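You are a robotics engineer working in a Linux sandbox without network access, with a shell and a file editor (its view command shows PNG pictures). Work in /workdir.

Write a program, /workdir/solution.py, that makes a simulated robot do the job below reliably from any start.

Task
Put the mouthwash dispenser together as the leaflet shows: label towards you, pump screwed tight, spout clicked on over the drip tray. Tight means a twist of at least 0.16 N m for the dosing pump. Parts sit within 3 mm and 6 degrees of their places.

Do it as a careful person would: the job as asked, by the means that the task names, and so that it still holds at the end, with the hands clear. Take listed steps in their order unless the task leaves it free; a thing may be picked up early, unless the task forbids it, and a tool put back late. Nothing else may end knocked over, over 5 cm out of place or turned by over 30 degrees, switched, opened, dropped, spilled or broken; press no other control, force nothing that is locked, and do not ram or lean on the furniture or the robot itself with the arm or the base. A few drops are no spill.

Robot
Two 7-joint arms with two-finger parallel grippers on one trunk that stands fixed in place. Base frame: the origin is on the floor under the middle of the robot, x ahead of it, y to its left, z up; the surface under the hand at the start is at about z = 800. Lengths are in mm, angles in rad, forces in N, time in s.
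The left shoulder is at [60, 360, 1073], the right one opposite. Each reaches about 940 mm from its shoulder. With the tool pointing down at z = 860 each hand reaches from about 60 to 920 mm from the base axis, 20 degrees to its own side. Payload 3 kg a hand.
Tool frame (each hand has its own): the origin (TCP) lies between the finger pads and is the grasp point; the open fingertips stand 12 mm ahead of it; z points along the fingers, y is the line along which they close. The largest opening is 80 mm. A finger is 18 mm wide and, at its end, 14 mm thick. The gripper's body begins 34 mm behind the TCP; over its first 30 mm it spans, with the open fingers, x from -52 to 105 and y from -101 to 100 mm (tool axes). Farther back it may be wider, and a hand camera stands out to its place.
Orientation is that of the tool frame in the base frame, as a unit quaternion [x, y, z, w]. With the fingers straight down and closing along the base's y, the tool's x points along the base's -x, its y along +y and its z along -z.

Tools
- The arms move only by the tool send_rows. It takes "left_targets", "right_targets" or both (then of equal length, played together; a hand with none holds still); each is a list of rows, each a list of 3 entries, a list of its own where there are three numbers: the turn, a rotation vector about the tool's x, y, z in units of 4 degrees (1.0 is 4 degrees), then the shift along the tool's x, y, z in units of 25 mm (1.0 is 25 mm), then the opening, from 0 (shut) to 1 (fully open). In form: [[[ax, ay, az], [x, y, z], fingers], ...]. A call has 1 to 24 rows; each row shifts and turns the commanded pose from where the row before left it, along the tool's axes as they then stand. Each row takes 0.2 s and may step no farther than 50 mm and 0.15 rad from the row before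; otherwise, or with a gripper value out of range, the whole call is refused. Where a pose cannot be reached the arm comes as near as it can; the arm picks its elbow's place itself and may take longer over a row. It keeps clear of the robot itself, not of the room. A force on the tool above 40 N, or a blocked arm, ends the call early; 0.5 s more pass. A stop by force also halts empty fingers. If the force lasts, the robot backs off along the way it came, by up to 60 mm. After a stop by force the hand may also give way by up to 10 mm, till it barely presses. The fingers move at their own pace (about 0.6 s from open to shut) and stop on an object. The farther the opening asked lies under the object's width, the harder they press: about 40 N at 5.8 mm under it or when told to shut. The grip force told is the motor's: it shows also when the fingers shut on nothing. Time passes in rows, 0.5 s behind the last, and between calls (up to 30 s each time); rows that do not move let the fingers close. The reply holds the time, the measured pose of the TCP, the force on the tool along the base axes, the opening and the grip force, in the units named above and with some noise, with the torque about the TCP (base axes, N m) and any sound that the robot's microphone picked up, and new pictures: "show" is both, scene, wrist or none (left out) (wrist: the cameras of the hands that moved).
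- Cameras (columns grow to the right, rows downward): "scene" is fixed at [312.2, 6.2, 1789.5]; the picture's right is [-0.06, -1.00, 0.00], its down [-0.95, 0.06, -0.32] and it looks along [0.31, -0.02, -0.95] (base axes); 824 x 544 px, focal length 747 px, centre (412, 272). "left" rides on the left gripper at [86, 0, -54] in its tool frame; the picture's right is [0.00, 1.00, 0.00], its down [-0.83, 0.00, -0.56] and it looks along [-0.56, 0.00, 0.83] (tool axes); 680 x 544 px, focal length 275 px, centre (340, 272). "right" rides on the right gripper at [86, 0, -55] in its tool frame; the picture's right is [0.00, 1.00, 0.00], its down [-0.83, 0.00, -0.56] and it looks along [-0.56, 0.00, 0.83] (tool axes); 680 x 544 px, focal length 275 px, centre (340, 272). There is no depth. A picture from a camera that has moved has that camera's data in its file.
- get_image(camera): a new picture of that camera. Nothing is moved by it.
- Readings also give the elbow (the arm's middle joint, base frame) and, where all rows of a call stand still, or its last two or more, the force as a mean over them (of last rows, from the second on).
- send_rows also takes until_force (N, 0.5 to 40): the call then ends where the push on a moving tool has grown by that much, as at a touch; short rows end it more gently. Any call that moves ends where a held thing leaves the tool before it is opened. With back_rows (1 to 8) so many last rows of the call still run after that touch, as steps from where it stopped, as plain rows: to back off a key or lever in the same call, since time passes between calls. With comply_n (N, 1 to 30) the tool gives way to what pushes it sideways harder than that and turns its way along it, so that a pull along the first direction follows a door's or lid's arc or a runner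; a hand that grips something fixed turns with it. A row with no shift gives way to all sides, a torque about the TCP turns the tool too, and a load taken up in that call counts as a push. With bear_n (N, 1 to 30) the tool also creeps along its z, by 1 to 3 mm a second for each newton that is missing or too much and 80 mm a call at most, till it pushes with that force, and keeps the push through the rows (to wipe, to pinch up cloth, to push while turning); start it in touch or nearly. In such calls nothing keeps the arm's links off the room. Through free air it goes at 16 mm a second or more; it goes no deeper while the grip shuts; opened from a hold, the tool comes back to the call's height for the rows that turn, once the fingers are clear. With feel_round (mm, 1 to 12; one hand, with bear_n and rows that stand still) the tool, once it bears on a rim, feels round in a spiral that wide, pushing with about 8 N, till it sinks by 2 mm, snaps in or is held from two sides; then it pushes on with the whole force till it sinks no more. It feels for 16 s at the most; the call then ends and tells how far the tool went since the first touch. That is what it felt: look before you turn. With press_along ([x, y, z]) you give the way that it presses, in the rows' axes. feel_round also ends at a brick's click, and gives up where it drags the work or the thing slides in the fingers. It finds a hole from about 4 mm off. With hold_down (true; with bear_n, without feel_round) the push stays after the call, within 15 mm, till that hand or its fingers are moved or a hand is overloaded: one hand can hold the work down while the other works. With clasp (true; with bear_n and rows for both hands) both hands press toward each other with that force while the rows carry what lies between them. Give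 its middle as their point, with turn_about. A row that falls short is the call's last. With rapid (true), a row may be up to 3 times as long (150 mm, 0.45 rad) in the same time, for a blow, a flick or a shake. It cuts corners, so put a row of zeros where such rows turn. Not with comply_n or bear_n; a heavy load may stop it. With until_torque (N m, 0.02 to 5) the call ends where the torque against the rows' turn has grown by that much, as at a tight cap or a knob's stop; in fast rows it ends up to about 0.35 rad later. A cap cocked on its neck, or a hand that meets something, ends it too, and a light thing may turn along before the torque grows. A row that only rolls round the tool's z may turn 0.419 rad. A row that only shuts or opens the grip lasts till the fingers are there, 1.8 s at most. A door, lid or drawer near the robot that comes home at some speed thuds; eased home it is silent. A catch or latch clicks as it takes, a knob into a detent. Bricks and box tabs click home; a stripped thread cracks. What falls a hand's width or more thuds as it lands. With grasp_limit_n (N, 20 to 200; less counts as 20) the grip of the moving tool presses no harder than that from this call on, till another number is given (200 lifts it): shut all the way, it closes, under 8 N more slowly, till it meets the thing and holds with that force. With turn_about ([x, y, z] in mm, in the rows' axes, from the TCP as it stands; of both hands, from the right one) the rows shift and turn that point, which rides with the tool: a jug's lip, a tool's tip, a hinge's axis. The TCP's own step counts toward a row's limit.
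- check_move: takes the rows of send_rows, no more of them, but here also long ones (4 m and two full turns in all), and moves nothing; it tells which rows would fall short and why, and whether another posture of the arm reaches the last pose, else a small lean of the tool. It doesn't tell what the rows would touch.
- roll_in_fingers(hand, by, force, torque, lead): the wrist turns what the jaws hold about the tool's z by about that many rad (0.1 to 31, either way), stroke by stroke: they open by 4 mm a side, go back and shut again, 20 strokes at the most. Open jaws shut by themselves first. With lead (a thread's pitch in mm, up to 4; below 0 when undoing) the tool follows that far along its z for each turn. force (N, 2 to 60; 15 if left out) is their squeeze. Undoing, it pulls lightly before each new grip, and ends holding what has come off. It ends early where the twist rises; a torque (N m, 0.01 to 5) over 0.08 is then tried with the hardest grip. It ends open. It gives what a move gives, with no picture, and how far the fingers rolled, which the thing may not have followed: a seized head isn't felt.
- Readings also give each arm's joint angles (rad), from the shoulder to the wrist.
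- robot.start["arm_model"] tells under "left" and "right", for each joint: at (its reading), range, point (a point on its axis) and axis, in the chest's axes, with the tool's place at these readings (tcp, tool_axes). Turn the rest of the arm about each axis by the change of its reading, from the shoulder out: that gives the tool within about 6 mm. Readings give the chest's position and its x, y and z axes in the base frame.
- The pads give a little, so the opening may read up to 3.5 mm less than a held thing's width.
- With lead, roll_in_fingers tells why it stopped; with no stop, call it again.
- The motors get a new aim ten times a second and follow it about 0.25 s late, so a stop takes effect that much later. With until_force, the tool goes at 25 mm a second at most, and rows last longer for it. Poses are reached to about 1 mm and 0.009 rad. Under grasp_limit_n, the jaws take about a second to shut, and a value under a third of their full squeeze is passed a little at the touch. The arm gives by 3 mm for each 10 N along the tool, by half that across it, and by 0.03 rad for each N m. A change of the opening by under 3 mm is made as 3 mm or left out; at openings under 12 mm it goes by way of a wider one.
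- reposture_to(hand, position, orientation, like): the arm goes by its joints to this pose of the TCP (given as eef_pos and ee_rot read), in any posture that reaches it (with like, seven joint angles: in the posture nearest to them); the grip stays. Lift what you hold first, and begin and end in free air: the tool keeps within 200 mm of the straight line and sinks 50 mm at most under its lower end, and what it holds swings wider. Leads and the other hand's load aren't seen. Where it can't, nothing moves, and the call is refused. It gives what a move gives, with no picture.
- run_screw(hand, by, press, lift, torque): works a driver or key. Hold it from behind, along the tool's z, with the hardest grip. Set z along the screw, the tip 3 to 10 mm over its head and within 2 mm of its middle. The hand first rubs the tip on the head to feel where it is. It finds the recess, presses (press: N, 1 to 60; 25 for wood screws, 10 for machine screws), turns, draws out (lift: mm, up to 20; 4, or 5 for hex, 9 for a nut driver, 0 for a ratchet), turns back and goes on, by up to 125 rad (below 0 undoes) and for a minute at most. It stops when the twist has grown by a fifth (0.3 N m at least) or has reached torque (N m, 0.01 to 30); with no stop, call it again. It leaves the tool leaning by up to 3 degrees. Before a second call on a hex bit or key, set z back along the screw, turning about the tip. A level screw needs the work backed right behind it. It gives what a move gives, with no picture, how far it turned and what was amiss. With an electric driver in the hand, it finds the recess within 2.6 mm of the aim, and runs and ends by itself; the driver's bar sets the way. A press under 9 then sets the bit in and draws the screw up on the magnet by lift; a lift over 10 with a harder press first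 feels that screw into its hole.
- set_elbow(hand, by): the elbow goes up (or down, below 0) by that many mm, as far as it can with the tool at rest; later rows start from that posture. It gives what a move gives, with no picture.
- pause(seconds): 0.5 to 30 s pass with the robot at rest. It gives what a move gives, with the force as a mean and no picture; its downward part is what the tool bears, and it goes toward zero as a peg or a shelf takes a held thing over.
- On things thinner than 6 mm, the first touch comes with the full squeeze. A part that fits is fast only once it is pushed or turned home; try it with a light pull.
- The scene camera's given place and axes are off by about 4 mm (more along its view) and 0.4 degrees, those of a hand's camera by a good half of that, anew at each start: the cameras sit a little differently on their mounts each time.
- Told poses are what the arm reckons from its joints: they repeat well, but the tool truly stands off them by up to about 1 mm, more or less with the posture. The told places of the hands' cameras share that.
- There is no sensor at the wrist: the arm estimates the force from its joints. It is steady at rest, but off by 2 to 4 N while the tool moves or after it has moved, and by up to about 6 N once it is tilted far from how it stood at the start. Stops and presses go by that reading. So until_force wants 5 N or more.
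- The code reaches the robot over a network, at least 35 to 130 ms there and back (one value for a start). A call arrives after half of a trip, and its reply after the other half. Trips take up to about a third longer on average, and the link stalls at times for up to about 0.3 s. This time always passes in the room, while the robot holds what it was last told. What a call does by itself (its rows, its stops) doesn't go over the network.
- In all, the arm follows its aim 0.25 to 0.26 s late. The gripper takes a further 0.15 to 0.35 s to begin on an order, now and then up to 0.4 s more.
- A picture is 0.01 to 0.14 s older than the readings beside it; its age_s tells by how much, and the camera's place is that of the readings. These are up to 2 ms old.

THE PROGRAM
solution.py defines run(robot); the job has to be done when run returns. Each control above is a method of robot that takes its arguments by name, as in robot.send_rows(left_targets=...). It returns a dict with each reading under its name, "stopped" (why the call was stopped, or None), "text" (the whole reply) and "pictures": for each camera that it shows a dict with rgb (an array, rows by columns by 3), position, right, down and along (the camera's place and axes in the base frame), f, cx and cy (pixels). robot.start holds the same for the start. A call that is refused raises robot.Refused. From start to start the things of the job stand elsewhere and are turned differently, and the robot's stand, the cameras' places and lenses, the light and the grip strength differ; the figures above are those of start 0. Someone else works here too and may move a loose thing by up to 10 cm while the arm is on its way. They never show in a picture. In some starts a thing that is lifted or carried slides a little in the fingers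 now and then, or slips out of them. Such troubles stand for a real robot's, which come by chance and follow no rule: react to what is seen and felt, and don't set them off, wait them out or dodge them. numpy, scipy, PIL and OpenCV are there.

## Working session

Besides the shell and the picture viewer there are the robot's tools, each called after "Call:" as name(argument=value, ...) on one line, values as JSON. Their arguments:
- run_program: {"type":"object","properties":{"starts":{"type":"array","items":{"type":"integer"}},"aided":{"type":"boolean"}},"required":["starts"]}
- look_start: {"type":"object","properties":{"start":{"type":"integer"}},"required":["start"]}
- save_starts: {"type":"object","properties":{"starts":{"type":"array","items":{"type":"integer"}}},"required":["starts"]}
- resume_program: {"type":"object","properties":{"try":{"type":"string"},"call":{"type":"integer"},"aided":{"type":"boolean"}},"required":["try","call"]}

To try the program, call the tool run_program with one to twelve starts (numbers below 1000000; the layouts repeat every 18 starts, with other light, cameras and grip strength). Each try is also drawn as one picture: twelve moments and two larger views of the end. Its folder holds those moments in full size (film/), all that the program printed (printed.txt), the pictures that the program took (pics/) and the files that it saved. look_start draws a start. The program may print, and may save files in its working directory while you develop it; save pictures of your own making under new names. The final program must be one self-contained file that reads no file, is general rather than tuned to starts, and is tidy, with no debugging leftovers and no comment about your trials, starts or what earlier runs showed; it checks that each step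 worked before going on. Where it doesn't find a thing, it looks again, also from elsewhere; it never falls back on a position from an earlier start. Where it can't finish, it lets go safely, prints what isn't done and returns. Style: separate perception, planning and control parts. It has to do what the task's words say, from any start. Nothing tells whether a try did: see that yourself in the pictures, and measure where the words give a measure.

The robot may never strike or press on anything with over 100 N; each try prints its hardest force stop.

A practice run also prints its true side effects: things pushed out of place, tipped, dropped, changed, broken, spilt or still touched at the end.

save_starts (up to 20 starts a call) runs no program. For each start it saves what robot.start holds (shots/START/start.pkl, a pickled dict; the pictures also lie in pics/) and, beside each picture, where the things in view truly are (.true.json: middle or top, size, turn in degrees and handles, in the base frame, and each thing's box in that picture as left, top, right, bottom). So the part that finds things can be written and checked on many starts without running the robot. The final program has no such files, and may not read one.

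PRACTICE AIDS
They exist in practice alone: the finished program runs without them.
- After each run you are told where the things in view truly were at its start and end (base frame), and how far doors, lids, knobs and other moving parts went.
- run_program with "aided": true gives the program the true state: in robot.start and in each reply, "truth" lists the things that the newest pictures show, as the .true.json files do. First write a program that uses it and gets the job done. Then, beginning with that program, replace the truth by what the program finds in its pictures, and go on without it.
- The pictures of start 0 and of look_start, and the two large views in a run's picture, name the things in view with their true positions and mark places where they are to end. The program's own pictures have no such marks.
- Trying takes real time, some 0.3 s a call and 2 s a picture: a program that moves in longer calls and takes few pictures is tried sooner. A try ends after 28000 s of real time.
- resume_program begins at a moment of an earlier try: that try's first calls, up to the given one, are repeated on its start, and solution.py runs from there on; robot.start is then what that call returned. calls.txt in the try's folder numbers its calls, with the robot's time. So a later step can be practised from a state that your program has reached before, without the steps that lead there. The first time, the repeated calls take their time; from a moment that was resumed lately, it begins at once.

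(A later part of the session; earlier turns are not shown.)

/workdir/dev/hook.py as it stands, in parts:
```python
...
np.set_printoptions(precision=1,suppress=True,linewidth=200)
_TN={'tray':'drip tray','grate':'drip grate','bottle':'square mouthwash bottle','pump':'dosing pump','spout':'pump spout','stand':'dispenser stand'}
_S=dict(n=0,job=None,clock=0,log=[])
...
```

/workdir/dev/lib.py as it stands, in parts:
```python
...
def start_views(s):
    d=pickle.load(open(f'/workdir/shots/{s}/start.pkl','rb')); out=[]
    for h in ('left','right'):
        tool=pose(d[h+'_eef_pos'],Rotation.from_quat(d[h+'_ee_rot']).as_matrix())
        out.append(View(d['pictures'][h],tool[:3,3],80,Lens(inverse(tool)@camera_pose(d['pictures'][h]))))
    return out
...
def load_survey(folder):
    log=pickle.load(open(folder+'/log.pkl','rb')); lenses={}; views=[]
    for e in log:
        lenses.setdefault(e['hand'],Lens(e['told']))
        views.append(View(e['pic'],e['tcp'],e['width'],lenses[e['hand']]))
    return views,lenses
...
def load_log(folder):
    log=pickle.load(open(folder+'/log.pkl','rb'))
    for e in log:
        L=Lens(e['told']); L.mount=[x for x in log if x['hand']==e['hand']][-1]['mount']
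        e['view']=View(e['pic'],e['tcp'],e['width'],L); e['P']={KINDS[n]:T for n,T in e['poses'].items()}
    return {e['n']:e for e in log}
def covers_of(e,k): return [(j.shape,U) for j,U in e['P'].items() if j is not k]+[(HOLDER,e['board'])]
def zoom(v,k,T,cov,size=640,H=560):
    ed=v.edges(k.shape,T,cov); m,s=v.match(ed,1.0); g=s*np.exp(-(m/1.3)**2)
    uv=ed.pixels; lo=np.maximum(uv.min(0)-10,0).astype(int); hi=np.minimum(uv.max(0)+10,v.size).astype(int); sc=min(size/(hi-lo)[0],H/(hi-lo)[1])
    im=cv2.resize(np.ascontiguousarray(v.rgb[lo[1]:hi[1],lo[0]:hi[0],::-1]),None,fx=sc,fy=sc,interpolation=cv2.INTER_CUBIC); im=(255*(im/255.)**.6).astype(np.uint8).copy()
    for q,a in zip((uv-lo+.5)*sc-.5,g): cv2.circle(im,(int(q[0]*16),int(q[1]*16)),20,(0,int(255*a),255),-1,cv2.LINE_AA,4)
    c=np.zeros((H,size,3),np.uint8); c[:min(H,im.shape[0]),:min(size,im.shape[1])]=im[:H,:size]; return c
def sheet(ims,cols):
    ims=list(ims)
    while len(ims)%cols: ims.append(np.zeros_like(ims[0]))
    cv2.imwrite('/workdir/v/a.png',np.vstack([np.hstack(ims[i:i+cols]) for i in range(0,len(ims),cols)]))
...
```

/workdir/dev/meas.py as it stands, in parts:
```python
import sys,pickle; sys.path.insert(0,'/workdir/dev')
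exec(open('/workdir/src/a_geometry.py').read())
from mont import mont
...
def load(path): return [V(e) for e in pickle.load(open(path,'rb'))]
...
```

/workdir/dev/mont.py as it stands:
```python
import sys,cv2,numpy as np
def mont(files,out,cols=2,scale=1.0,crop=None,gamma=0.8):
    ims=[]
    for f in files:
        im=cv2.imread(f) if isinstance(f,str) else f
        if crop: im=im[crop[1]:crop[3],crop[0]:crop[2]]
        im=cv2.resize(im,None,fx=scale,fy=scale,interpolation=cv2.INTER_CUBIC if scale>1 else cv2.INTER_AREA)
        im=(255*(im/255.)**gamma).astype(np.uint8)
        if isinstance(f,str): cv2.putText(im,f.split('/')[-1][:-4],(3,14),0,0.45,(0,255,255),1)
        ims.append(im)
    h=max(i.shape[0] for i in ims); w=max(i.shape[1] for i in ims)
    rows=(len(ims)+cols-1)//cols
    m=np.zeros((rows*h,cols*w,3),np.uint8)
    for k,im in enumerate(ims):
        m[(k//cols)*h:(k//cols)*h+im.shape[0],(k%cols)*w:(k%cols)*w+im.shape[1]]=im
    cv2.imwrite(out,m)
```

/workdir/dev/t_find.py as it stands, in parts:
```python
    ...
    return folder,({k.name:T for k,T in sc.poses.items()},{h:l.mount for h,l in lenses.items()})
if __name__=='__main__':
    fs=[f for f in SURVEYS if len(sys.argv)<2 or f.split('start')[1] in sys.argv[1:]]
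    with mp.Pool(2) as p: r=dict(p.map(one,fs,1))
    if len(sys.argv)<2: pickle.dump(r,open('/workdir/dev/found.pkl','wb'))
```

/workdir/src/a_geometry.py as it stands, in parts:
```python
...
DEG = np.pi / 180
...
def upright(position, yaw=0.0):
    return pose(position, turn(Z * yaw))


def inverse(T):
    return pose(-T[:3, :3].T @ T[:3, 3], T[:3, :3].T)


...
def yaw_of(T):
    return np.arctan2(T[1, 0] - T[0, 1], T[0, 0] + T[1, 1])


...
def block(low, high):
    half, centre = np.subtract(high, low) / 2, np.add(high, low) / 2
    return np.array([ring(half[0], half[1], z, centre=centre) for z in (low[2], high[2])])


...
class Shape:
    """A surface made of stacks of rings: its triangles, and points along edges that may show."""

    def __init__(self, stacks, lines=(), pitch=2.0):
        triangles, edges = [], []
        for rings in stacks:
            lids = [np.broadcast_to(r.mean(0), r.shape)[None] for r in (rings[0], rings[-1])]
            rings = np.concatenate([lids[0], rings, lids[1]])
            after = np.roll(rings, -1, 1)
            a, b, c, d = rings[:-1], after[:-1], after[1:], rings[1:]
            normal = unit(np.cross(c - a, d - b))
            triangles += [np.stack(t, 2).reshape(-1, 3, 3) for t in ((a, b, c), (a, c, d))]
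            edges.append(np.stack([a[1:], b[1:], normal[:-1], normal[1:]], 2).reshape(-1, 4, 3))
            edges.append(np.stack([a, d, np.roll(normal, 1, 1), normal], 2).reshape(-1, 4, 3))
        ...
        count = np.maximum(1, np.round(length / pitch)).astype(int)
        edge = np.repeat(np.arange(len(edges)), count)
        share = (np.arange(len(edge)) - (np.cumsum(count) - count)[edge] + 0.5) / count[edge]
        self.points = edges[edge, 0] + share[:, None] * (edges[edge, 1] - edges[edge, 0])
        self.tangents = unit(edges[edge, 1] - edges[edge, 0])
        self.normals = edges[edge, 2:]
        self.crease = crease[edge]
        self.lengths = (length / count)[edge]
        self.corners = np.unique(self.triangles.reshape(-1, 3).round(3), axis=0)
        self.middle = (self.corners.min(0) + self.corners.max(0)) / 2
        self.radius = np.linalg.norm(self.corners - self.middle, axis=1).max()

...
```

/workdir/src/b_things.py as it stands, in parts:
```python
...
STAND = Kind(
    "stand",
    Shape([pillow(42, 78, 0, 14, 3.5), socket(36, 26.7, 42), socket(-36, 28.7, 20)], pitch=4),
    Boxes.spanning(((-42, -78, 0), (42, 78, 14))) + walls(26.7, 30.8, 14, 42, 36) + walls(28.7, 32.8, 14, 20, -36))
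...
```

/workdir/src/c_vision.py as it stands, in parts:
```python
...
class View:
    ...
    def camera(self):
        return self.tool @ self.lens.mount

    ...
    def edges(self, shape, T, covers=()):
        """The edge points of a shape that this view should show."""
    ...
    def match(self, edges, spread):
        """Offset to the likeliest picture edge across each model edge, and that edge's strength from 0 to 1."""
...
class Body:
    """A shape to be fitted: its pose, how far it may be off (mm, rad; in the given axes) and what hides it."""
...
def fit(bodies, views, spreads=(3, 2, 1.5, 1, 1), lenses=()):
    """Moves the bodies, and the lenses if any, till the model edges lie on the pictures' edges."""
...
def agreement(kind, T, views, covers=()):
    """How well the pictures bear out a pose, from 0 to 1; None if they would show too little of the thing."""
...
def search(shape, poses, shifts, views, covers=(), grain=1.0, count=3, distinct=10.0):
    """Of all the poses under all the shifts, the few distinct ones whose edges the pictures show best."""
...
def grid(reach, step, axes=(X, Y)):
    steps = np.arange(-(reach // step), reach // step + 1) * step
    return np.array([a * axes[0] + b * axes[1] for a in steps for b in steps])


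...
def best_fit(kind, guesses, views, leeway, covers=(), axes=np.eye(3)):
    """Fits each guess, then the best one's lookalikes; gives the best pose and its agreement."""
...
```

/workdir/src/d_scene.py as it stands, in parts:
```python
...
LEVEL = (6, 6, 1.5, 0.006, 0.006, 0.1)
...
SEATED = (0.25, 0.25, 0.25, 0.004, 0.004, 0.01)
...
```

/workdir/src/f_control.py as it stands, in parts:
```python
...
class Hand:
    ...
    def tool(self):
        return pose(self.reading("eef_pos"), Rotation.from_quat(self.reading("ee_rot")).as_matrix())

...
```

View /workdir/v/a.png

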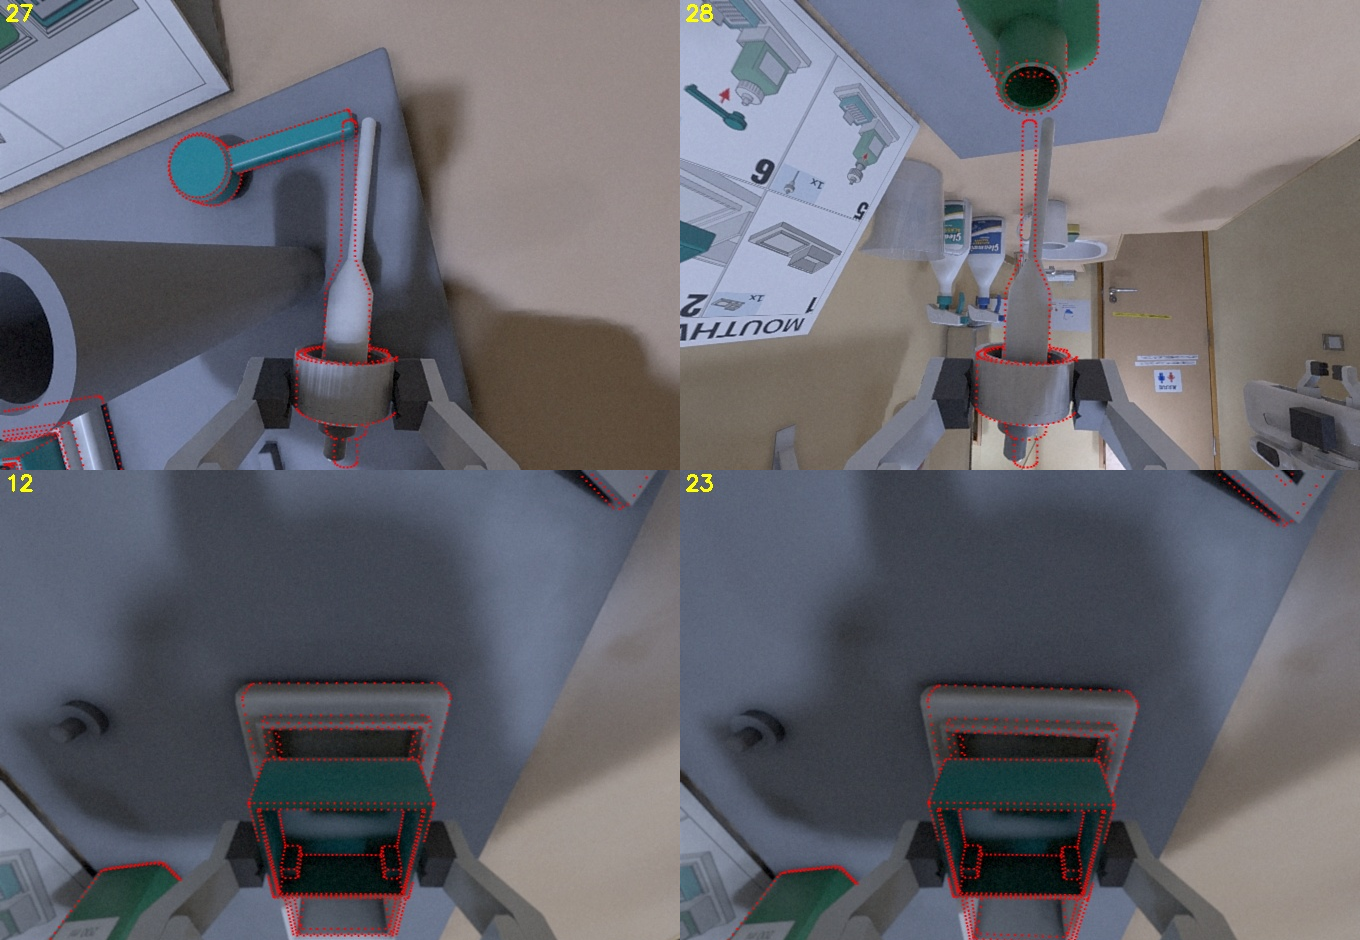

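```bash
cd /workdir && export OMP_NUM_THREADS=1 && cat > dev/t_s.py <<'E'
from lib import *
L=load_log('/workdir/runs/019_start7'); ims=[]
for n in (9,11,12): print(n,L[n]['P'][STAND][:3,3],yaw_of(L[n]['P'][STAND])/DEG,L[n]['board'][:3,3],(L[n]['mount']-L[n]['told'])[:3,3])
T0=upright((700,-60,809))
for n in range(1,9):
    v=L[n]['view']; a=agreement(STAND,L[9]['P'][STAND],[v]); T,s=best_fit(STAND,[T0],[v],LEVEL); print(n,L[n]['hand'],a,T[:3,3],s)
e=L[12]; v=e['view']; cov=covers_of(e,STAND)
for T in (L[11]['P'][STAND],T0,e['P'][STAND]):
    U,s=best_fit(STAND,[T],[v],SEATED,cov); print(agreement(STAND,T,[v],cov),U[:3,3],s); ims.append(zoom(v,STAND,U,cov,540,640))
sheet(ims,3)
E
python dev/t_s.py
```

```text
9 [700.2 -59.3 808.3] -0.005995260379569079 [740.3 -59.5 798.9] [ 4.3  1.2 -1.5]
11 [699.3 -57.  808.9] -0.19193911277718978 [740.3 -59.5 798.9] [ 4.3  1.2 -1.5]
12 [697.9 -58.  805.4] 0.017715185339868256 [740.3 -59.5 798.9] [ 4.3  1.2 -1.5]
1 left 0.4009744980342261 [698.6 -59.2 811.5] 0.7104813731439082
2 left 0.44656699623238655 [699.  -59.4 811.5] 0.6632556458854754
3 left 0.4403118926537937 [699.  -57.3 811.3] 0.5967324663841642
4 left 0.5069902990609494 [700.5 -60.3 810.5] 0.606437746982731
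5 right 0.6658008798884973 [700.1 -60.  809.6] 0.6705323865280616
6 right 0.6500588086279107 [700.3 -59.3 808.3] 0.6526445631045107
7 right 0.5527210224965999 [699.8 -59.5 809.2] 0.5713376809587254
8 right 0.5304593407999758 [699.8 -60.1 809.5] 0.550539902278528
0.4355715284561024 [699.4 -57.  809. ] 0.46281392304155133
0.5147173922054221 [699.7 -60.  809. ] 0.6174873897972597
0.541419924306507 [697.9 -58.  805.4] 0.5448978235516707
```

View /workdir/v/a.png

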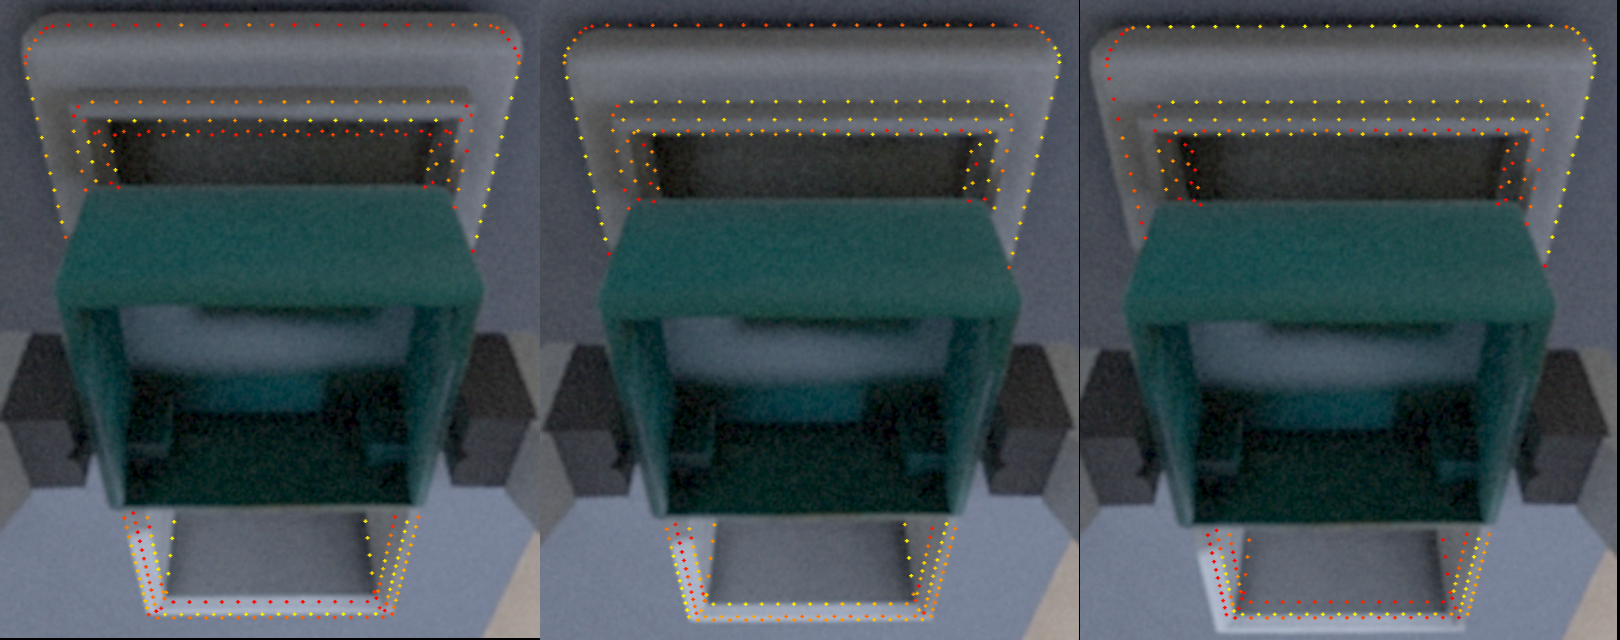

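```bash
cd /workdir && export OMP_NUM_THREADS=1 && cat > dev/t_f.py <<'E'
from lib import *
ims=[]
for s in (0,7,11):
    v=start_views(s)[0]; print(v.focal,v.lens.told[:3,3],v.size)
    for x0 in (130,420):
        im=cv2.resize(np.ascontiguousarray(v.rgb[335:465,x0:x0+130,::-1]),None,fx=4,fy=4,interpolation=cv2.INTER_CUBIC); ims.append((255*(im/255.)**.6).astype(np.uint8))
sheet([ims[i] for i in (0,2,4,1,3,5)],3)
E
python dev/t_f.py
```

```text
275.2 [ 85.9   0.7 -54. ] [680 544]
275.2 [ 85.4   0.8 -54.3] [680 544]
275.2 [ 85.1  -1.1 -54.1] [680 544]
```

View /workdir/v/a.png

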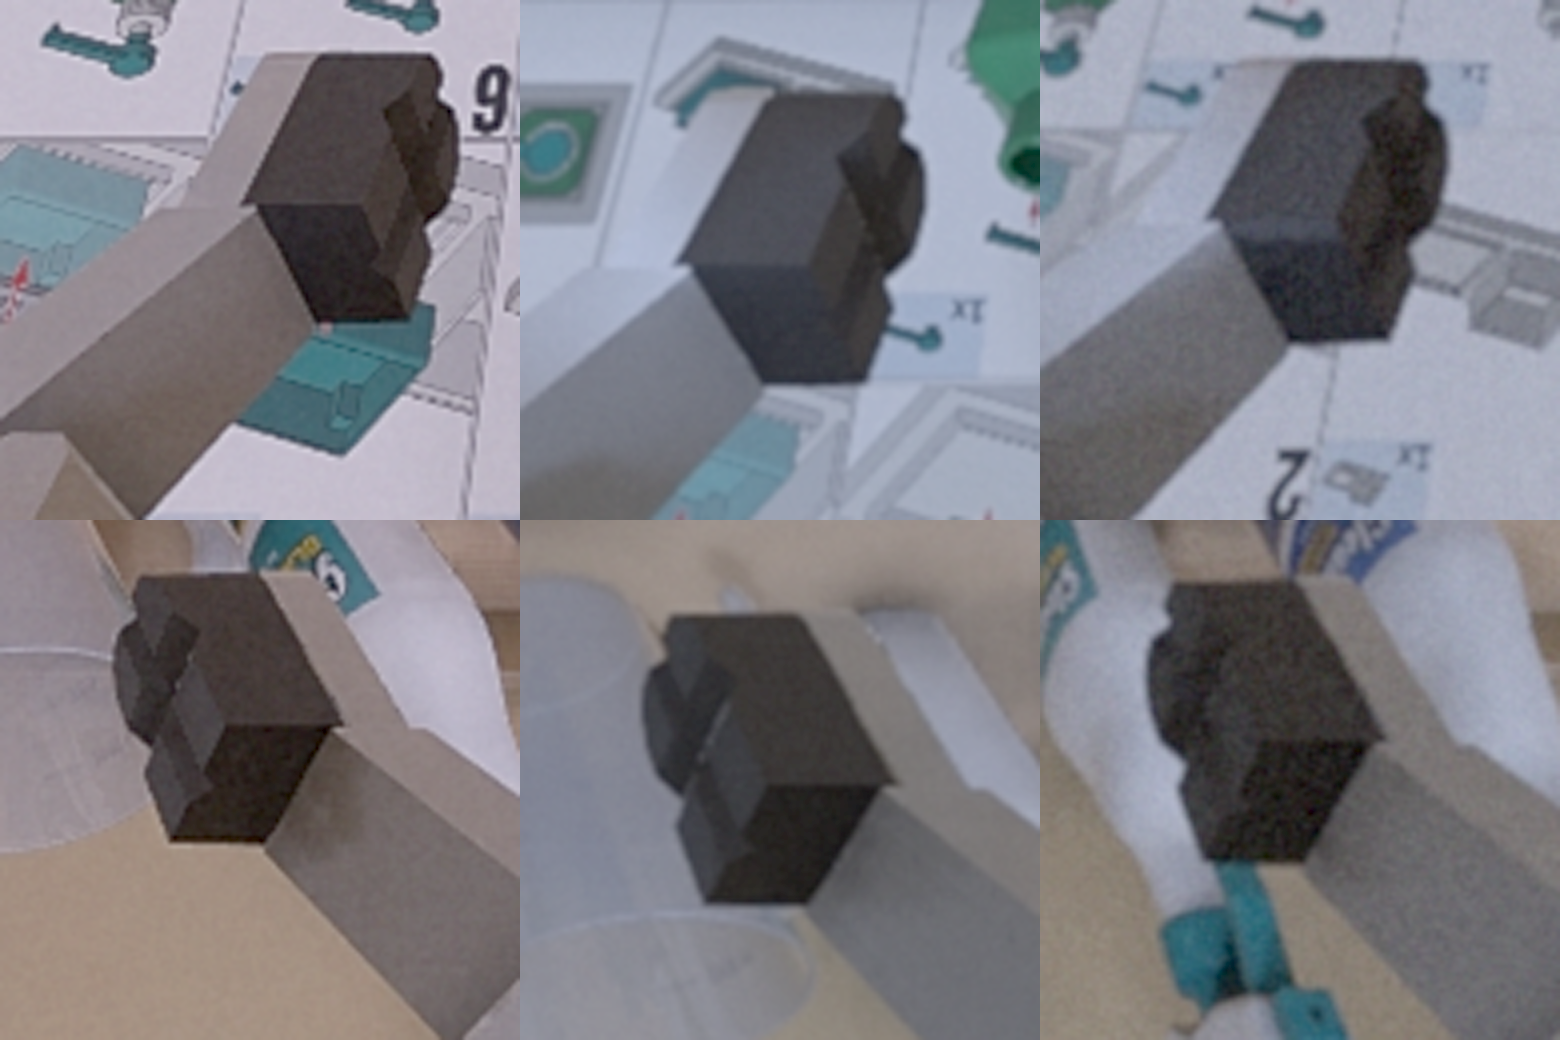

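```bash
cd /workdir && export OMP_NUM_THREADS=1 && cat > dev/t_pad.py <<'E'
from lib import *
def pads(p,w):
    a,y0,y1,b,c=p
    return Shape([block((-a,w/2+y0,c),(a,w/2+y1,b)),block((-a,-w/2-y1,c),(a,-w/2-y0,b))],pitch=1)
def cal(v,p,w=80,start=None):
    sh=pads(p,w); v.covers=[]; v.lens.mount=v.lens.told
    if start is None:
        g3=np.concatenate([grid(7,.7,(v.camera[:3,0],v.camera[:3,1]))+v.camera[:3,2]*d for d in np.arange(-7,7.1,1)])
        start=search(sh,[v.tool],g3,[v],(),0.5,1)[0]
    b=Body(sh,start,(3,3,3,1e-4,1e-4,1e-4)); fit([b],[v],(2,1.5,1,1))
    ed=v.edges(sh,b.pose); m,s=v.match(ed,1.0)
    return b.pose,np.average(s*np.exp(-m**2),weights=ed.lengths)
if __name__=='__main__':
    V=[v for s in range(36) for v in start_views(s)]
    p=np.array([8.7,2,10.4,11.5,-6.5])
    R=[cal(v,p) for v in V]
    def rep(R):
        D=np.array([(inverse(v.tool)@T)[:3,3] for v,(T,a) in zip(V,R)]); print(p,'agr %.3f min %.2f'%(np.mean([a for _,a in R]),min(a for _,a in R)),D.mean(0),D.std(0)); return D
    rep(R); best=np.mean([a for _,a in R[:24]])
    for st in (.6,.6,.3,.3,.15):
        for k in range(5):
            for d in (st,-st):
                q=p.copy(); q[k]+=d; Q=[cal(v,q,80,T) for v,(T,_) in zip(V[:24],R)]; a=np.mean([a for _,a in Q])
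                if a>best: best=a;p=q;R[:24]=Q;break
    np.set_printoptions(precision=2); R=[cal(v,p) for v in V]; rep(R)
    ims=[]
    for i in (0,14,22):
        v=V[i]; ed=v.edges(pads(p,80),R[i][0])
        for side in (0,1):
            uv=ed.pixels[(ed.pixels[:,0]>340)==side]; lo=(uv.min(0)-10).astype(int); sc=5
            im=cv2.resize(np.ascontiguousarray(v.rgb[lo[1]:lo[1]+95,lo[0]:lo[0]+80,::-1]),None,fx=sc,fy=sc,interpolation=cv2.INTER_CUBIC); im=(255*(im/255.)**.6).astype(np.uint8).copy()
            for q in (uv-lo+.5)*sc-.5: cv2.circle(im,(int(q[0]*16),int(q[1]*16)),20,(0,0,255),-1,cv2.LINE_AA,4)
            ims.append(im)
    sheet([ims[i] for i in (0,2,4,1,3,5)],3)
E
time python dev/t_pad.py
```

```text
[ 8.7  2.  10.4 11.5 -6.5] agr 0.429 min 0.29 [-3.2  0.3  3.2] [2.4 2.1 2.5]
[ 8.85  1.4  11.   10.6  -6.65] agr 0.481 min 0.27 [-2.84  0.13  3.16] [2.27 1.91 2.62]
real	0m27.209s
user	0m25.404s
sys	0m1.350s
```

View /workdir/v/a.png

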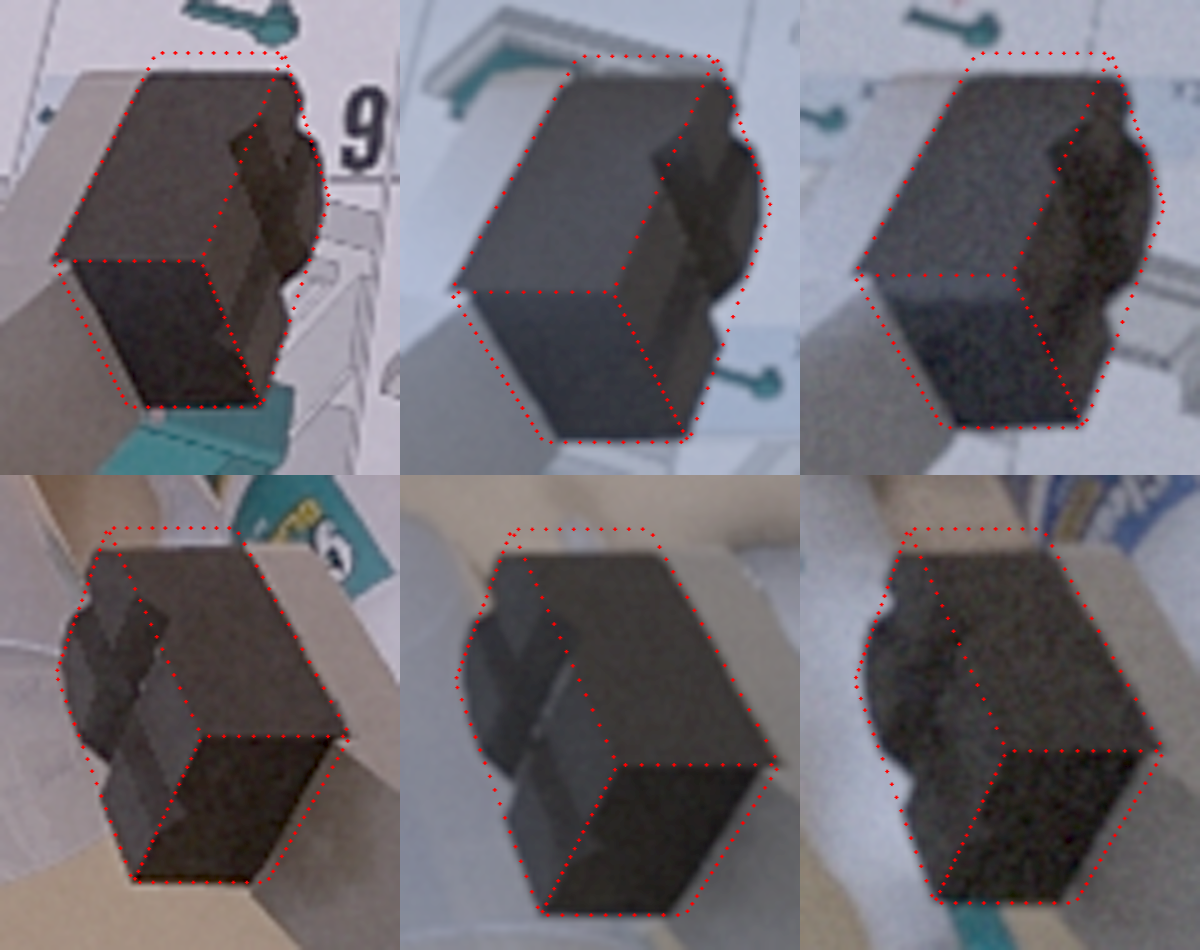

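```bash
cd /workdir && export OMP_NUM_THREADS=1 && python - <<'E'
p='src/a_geometry.py'; s=open(p).read()
s=s.replace("        triangles, edges = [], []\n","        triangles, edges = [np.zeros((0, 3, 3))], [np.zeros((0, 4, 3))]\n")
s=s.replace("self.corners = np.unique(self.triangles.reshape(-1, 3).round(3), axis=0)","self.corners = np.unique(edges[:, :2].reshape(-1, 3).round(3), axis=0)")
s=s.replace('"""A surface made of stacks of rings: its triangles, and points along edges that may show."""','"""A surface made of stacks of rings and drawn lines: its triangles, and points along edges that may show."""')
open(p,'w').write(s)
E
cat > dev/t_pad.py <<'E'
from lib import *
def pads(p,w):
    a,b,y1,y2,c,a2=p; h=w/2; n=(1,0,-1)
    L=[((a,h+2.5,b),(a,h+y1,b)),((a,h+y1,b),(a,h+y1,c)),((a,h+y2,c),(-a2,h+y2,c)),((-a2,h+y2,c),(-a2,h+1,c))]
    return Shape([],[(np.multiply(u,(1,s,1)),np.multiply(v,(1,s,1)),n) for u,v in L for s in (1,-1)],pitch=.7)
def cal(v,p,w=80,start=None):
    sh=pads(p,w); v.covers=[]; v.lens.mount=v.lens.told
    if start is None:
        g3=np.concatenate([grid(8,.7,(v.camera[:3,0],v.camera[:3,1]))+v.camera[:3,2]*d for d in np.arange(-8,8.1,1)])
        start=search(sh,[v.tool],g3,[v],(),0.5,1)[0]
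    b=Body(sh,start,(3,3,3,1e-4,1e-4,1e-4)); fit([b],[v],(2,1.5,1,1))
    ed=v.edges(sh,b.pose); m,s=v.match(ed,1.0)
    return b.pose,np.average(s*np.exp(-(m/.6)**2),weights=ed.lengths)
if __name__=='__main__':
    np.set_printoptions(precision=2)
    V=[v for s in range(36) for v in start_views(s)]
    p=np.array([8.8,11.7,9,8,-5,8.8])
    def rep(R):
        D=np.array([(inverse(v.tool)@T)[:3,3] for v,(T,a) in zip(V,R)]); print(p,'agr %.3f min %.2f'%(np.mean([a for _,a in R]),min(a for _,a in R)),D.mean(0),D.std(0)); return D
    for it in range(3):
        R=[cal(v,p) for v in V]; D=rep(R).mean(0)
        if it:
            p+= (D[0],D[2],0,0,D[2],-D[0]); R=[cal(v,p) for v in V]; rep(R)
        best=np.mean([a for _,a in R[:24]])
        for st in (.6,.3,.15):
            for k in (1,3,4,5):
                for d in (st,-st):
                    q=p.copy(); q[k]+=d; Q=[cal(v,q,80,T) for v,(T,_) in zip(V[:24],R)]; a=np.mean([a for _,a in Q])
                    if a>best: best=a;p=q;R[:24]=Q;break
    R=[cal(v,p) for v in V]; rep(R)
    F=pickle.load(open('/workdir/dev/found.pkl','rb')); E=[]
    for f,(P,M) in F.items():
        views,lenses=load_survey(f)
        for h in M:
            ds=np.array([(inverse(v.tool)@cal(v,p)[0])[:3,3] for v in views if v.lens is lenses[h]][:4])
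            st=(lenses[h].told@inverse(M[h]))[:3,3]; E.append(np.median(ds,0)-st); print(f[-2:],h[0],np.median(ds,0),ds.std(0),st)
    print(np.mean(E,0),np.std(E,0))
E
time python dev/t_pad.py
```

```text
[ 8.8 11.7  9.   8.  -5.   8.8] agr 0.590 min 0.49 [ 0.28  0.14 -0.37] [2.27 1.8  2.69]
[ 8.8 11.1  9.   8.  -5.   8.2] agr 0.669 min 0.49 [ 0.25  0.14 -0.43] [2.27 1.8  2.67]
[ 9.05 10.67  9.    8.   -5.43  7.95] agr 0.669 min 0.51 [-0.01  0.15 -0.01] [2.29 1.8  2.68]
[ 9.05 10.67  9.    8.   -5.28  7.95] agr 0.667 min 0.51 [-0.01  0.15 -0.15] [2.29 1.8  2.67]
[ 9.04 10.53  9.    8.   -5.42  7.96] agr 0.666 min 0.51 [-0.    0.15 -0.01] [2.29 1.8  2.68]
[ 9.04 10.23  9.    8.   -4.52  7.96] agr 0.763 min 0.56 [ 0.01  0.14 -0.9 ] [2.27 1.8  2.66]
36 l [ 0.9  -1.23  1.69] [0.03 0.02 0.03] [ 0.15 -1.19  2.48]
36 r [-3.59 -0.96 -3.09] [0.03 0.01 0.02] [-4.13 -1.17 -1.77]
37 l [ 0.98 -0.41 -1.95] [0.03 0.01 0.02] [ 0.64 -0.15 -0.59]
37 r [-0.94  1.87 -0.48] [0.05 0.02 0.05] [-1.75  1.84  0.19]
38 l [ 0.54 -1.15 -4.15] [0.01 0.01 0.02] [ 0.62 -1.06 -2.38]
38 r [-3.08  1.59  0.33] [0.04 0.02 0.01] [-3.62  1.73  2.03]
39 l [ 0.75  1.68 -1.63] [0.03 0.01 0.02] [0.51 1.45 0.4 ]
39 r [-0.51  0.27 -1.45] [0.04 0.02 0.03] [-1.11  0.15 -0.01]
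40 l [-0.61 -0.67 -0.38] [0.04 0.03 0.14] [-1.31 -1.05  0.35]
40 r [-2.35 -0.59  1.6 ] [0.02 0.01 0.02] [-2.94 -1.11  2.53]
41 l [1.21 2.82 0.5 ] [0.02 0.02 0.04] [0.32 3.13 3.27]
41 r [-1.1   0.32  0.86] [0.02 0.01 0.02] [-1.79  0.09  2.39]
42 l [ 0.52  1.45 -0.68] [0.02 0.02 0.02] [-0.18  1.8   0.72]
42 r [-0.43 -0.95 -1.09] [0.01 0.01 0.03] [-1.35 -1.11  0.47]
43 l [-0.46 -1.18  0.78] [0.01 0.02 0.02] [-0.71 -0.95  2.81]
43 r [-1.65 -2.69 -5.21] [0.05 0.01 0.06] [-2.11 -2.99 -3.76]
44 l [-0.93  1.93  1.74] [0.02 0.02 0.03] [-1.46  0.75  4.87]
44 r [ 0.94 -2.39 -3.84] [0.02 0.02 0.04] [ 0.69 -2.09 -1.15]
45 l [ 1.7  -1.5   1.04] [0.02 0.02 0.03] [ 1.12 -1.68  3.01]
45 r [-0.99  0.36 -2.94] [0.05 0.02 0.01] [-1.43  0.68 -1.45]
46 l [ 0.88  0.3  -2.27] [0.02 0.01 0.05] [ 0.43  0.23 -1.07]
46 r [ 2.74  0.33 -4.29] [0.02 0.01 0.02] [ 2.36 -0.16 -2.86]
47 l [-0.96 -1.54  0.49] [0.01 0.02 0.04] [-1.22 -1.59  1.83]
47 r [0.21 3.39 0.04] [0.02 0.01 0.01] [0.09 3.24 1.88]
12 l [-1.32  0.96 -0.45] [0.04 0.04 0.26] [-1.5   0.51  0.87]
12 r [ 1.49 -0.47 -1.01] [0.01 0.02 0.02] [ 1.58 -0.89  0.09]
49 l [-0.32 -0.33  0.14] [0.02 0.02 0.02] [-0.55 -0.77  1.62]
49 r [ 3.3  -0.64 -3.49] [0.02 0.01 0.  ] [ 2.81 -1.27 -1.82]
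50 l [ 1.39 -0.33 -0.55] [0.01 0.01 0.03] [ 1.19 -0.34  1.66]
50 r [ 1.23 -1.23 -2.37] [0.01 0.02 0.01] [ 0.64 -1.09  0.32]
51 l [-3.4   2.08 -0.88] [0.09 0.04 0.06] [-3.97  2.26  0.45]
51 r [1.62 2.28 0.56] [0.05 0.02 0.02] [1.16 2.34 2.28]
16 l [ 4.31  0.19 -5.95] [0.02 0.02 0.03] [ 3.77  0.3  -4.28]
16 r [-4.87 -0.23  0.68] [0.02 0.01 0.02] [-5.25 -0.28  2.35]
53 l [ 4.64 -0.18 -2.2 ] [0.02 0.02 0.02] [ 4.46 -0.03 -0.87]
53 r [ 0.61 -1.95 -2.16] [0.01 0.01 0.01] [ 0.53 -2.13 -0.73]
[ 0.44  0.1  -1.62] [0.25 0.32 0.55]
real	1m25.491s
user	1m20.802s
sys	0m4.615s
```

```bash
cd /workdir && export OMP_NUM_THREADS=1 && cat > dev/t_pad2.py <<'E'
from t_pad import *
np.set_printoptions(precision=2)
V=[v for s in range(0,36,2) for v in start_views(s)]
p=np.array([9.3,9.0,9,8,-5.7,7.7]); R=[cal(v,p) for v in V]; best=np.mean([a for _,a in R])
for st in (.3,.15,.15,.07,.07):
    for k in (1,3,4,5):
        for d in (st,-st):
            q=p.copy(); q[k]+=d; Q=[cal(v,q,80,T) for v,(T,_) in zip(V,R)]; a=np.mean([a for _,a in Q])
            if a>best: best=a;p=q;R=Q;break
print(p,best,min(a for _,a in R))
E=[];TT=[]
for f in SURVEYS:
    s=int(f.split('start')[1]); views,lenses=load_survey(f)
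    for h,l in lenses.items():
        v=[v for v in views if v.lens is l][0]; cov=v.covers; T=cal(v,p)[0]; v.covers=cov; l.mount=inverse(T)@v.tool@l.told
    T0=upright(np.array(LAY[s%18]['dispenser stand']['centre'])-(0,0,21))
    for v in views[2:]:
        if v.edges(STAND.shape,T0).lengths.sum()<300: continue
        T,a=best_fit(STAND,[T0],[v],(3,3,3,.002,.002,.004)); E.append((T[:3,3]-T0[:3,3])@v.tool[:3,:3]); TT.append(a)
    T,a=best_fit(STAND,[T0],views[2:],(3,3,3,.002,.002,.02)); print(s,T[:3,3]-T0[:3,3],'%.2f'%a)
E=np.array(E); print(len(E),np.median(E,0),E.mean(0),E.std(0),np.mean(TT))
E
time python dev/t_pad2.py
```

```text
[ 9.3   9.08  9.    8.   -5.7   7.77] 0.7537974644583667 0.5396375398029657
36 [-0.02  0.45  0.07] 0.61
37 [-0.23 -0.26  0.63] 0.67
38 [0.29 0.15 0.45] 0.65
39 [ 0.28 -0.17  0.1 ] 0.66
40 [ 0.32  0.71 -0.35] 0.64
41 [ 0.57  0.67 -0.38] 0.64
42 [ 0.26  0.11 -0.03] 0.68
43 [ 0.17 -0.05  0.36] 0.64
44 [0.24 1.54 0.54] 0.64
45 [-0.97  0.15  0.85] 0.67
46 [ 0.81 -0.61 -0.52] 0.70
47 [0.99 0.   1.54] 0.61
12 [-0.06  0.89  0.02] 0.59
49 [-0.43 -0.27  0.35] 0.62
50 [-0.42 -0.06  0.43] 0.64
51 [ 0.06 -0.36  0.39] 0.60
16 [ 0.1  -0.16 -0.27] 0.70
53 [-0.13  0.33  0.  ] 0.66
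144 [-0.14 -0.    0.13] [-0.14 -0.01  0.15] [0.68 0.7  0.63] 0.7272510239151164
real	0m26.993s
user	0m25.494s
sys	0m1.314s
```

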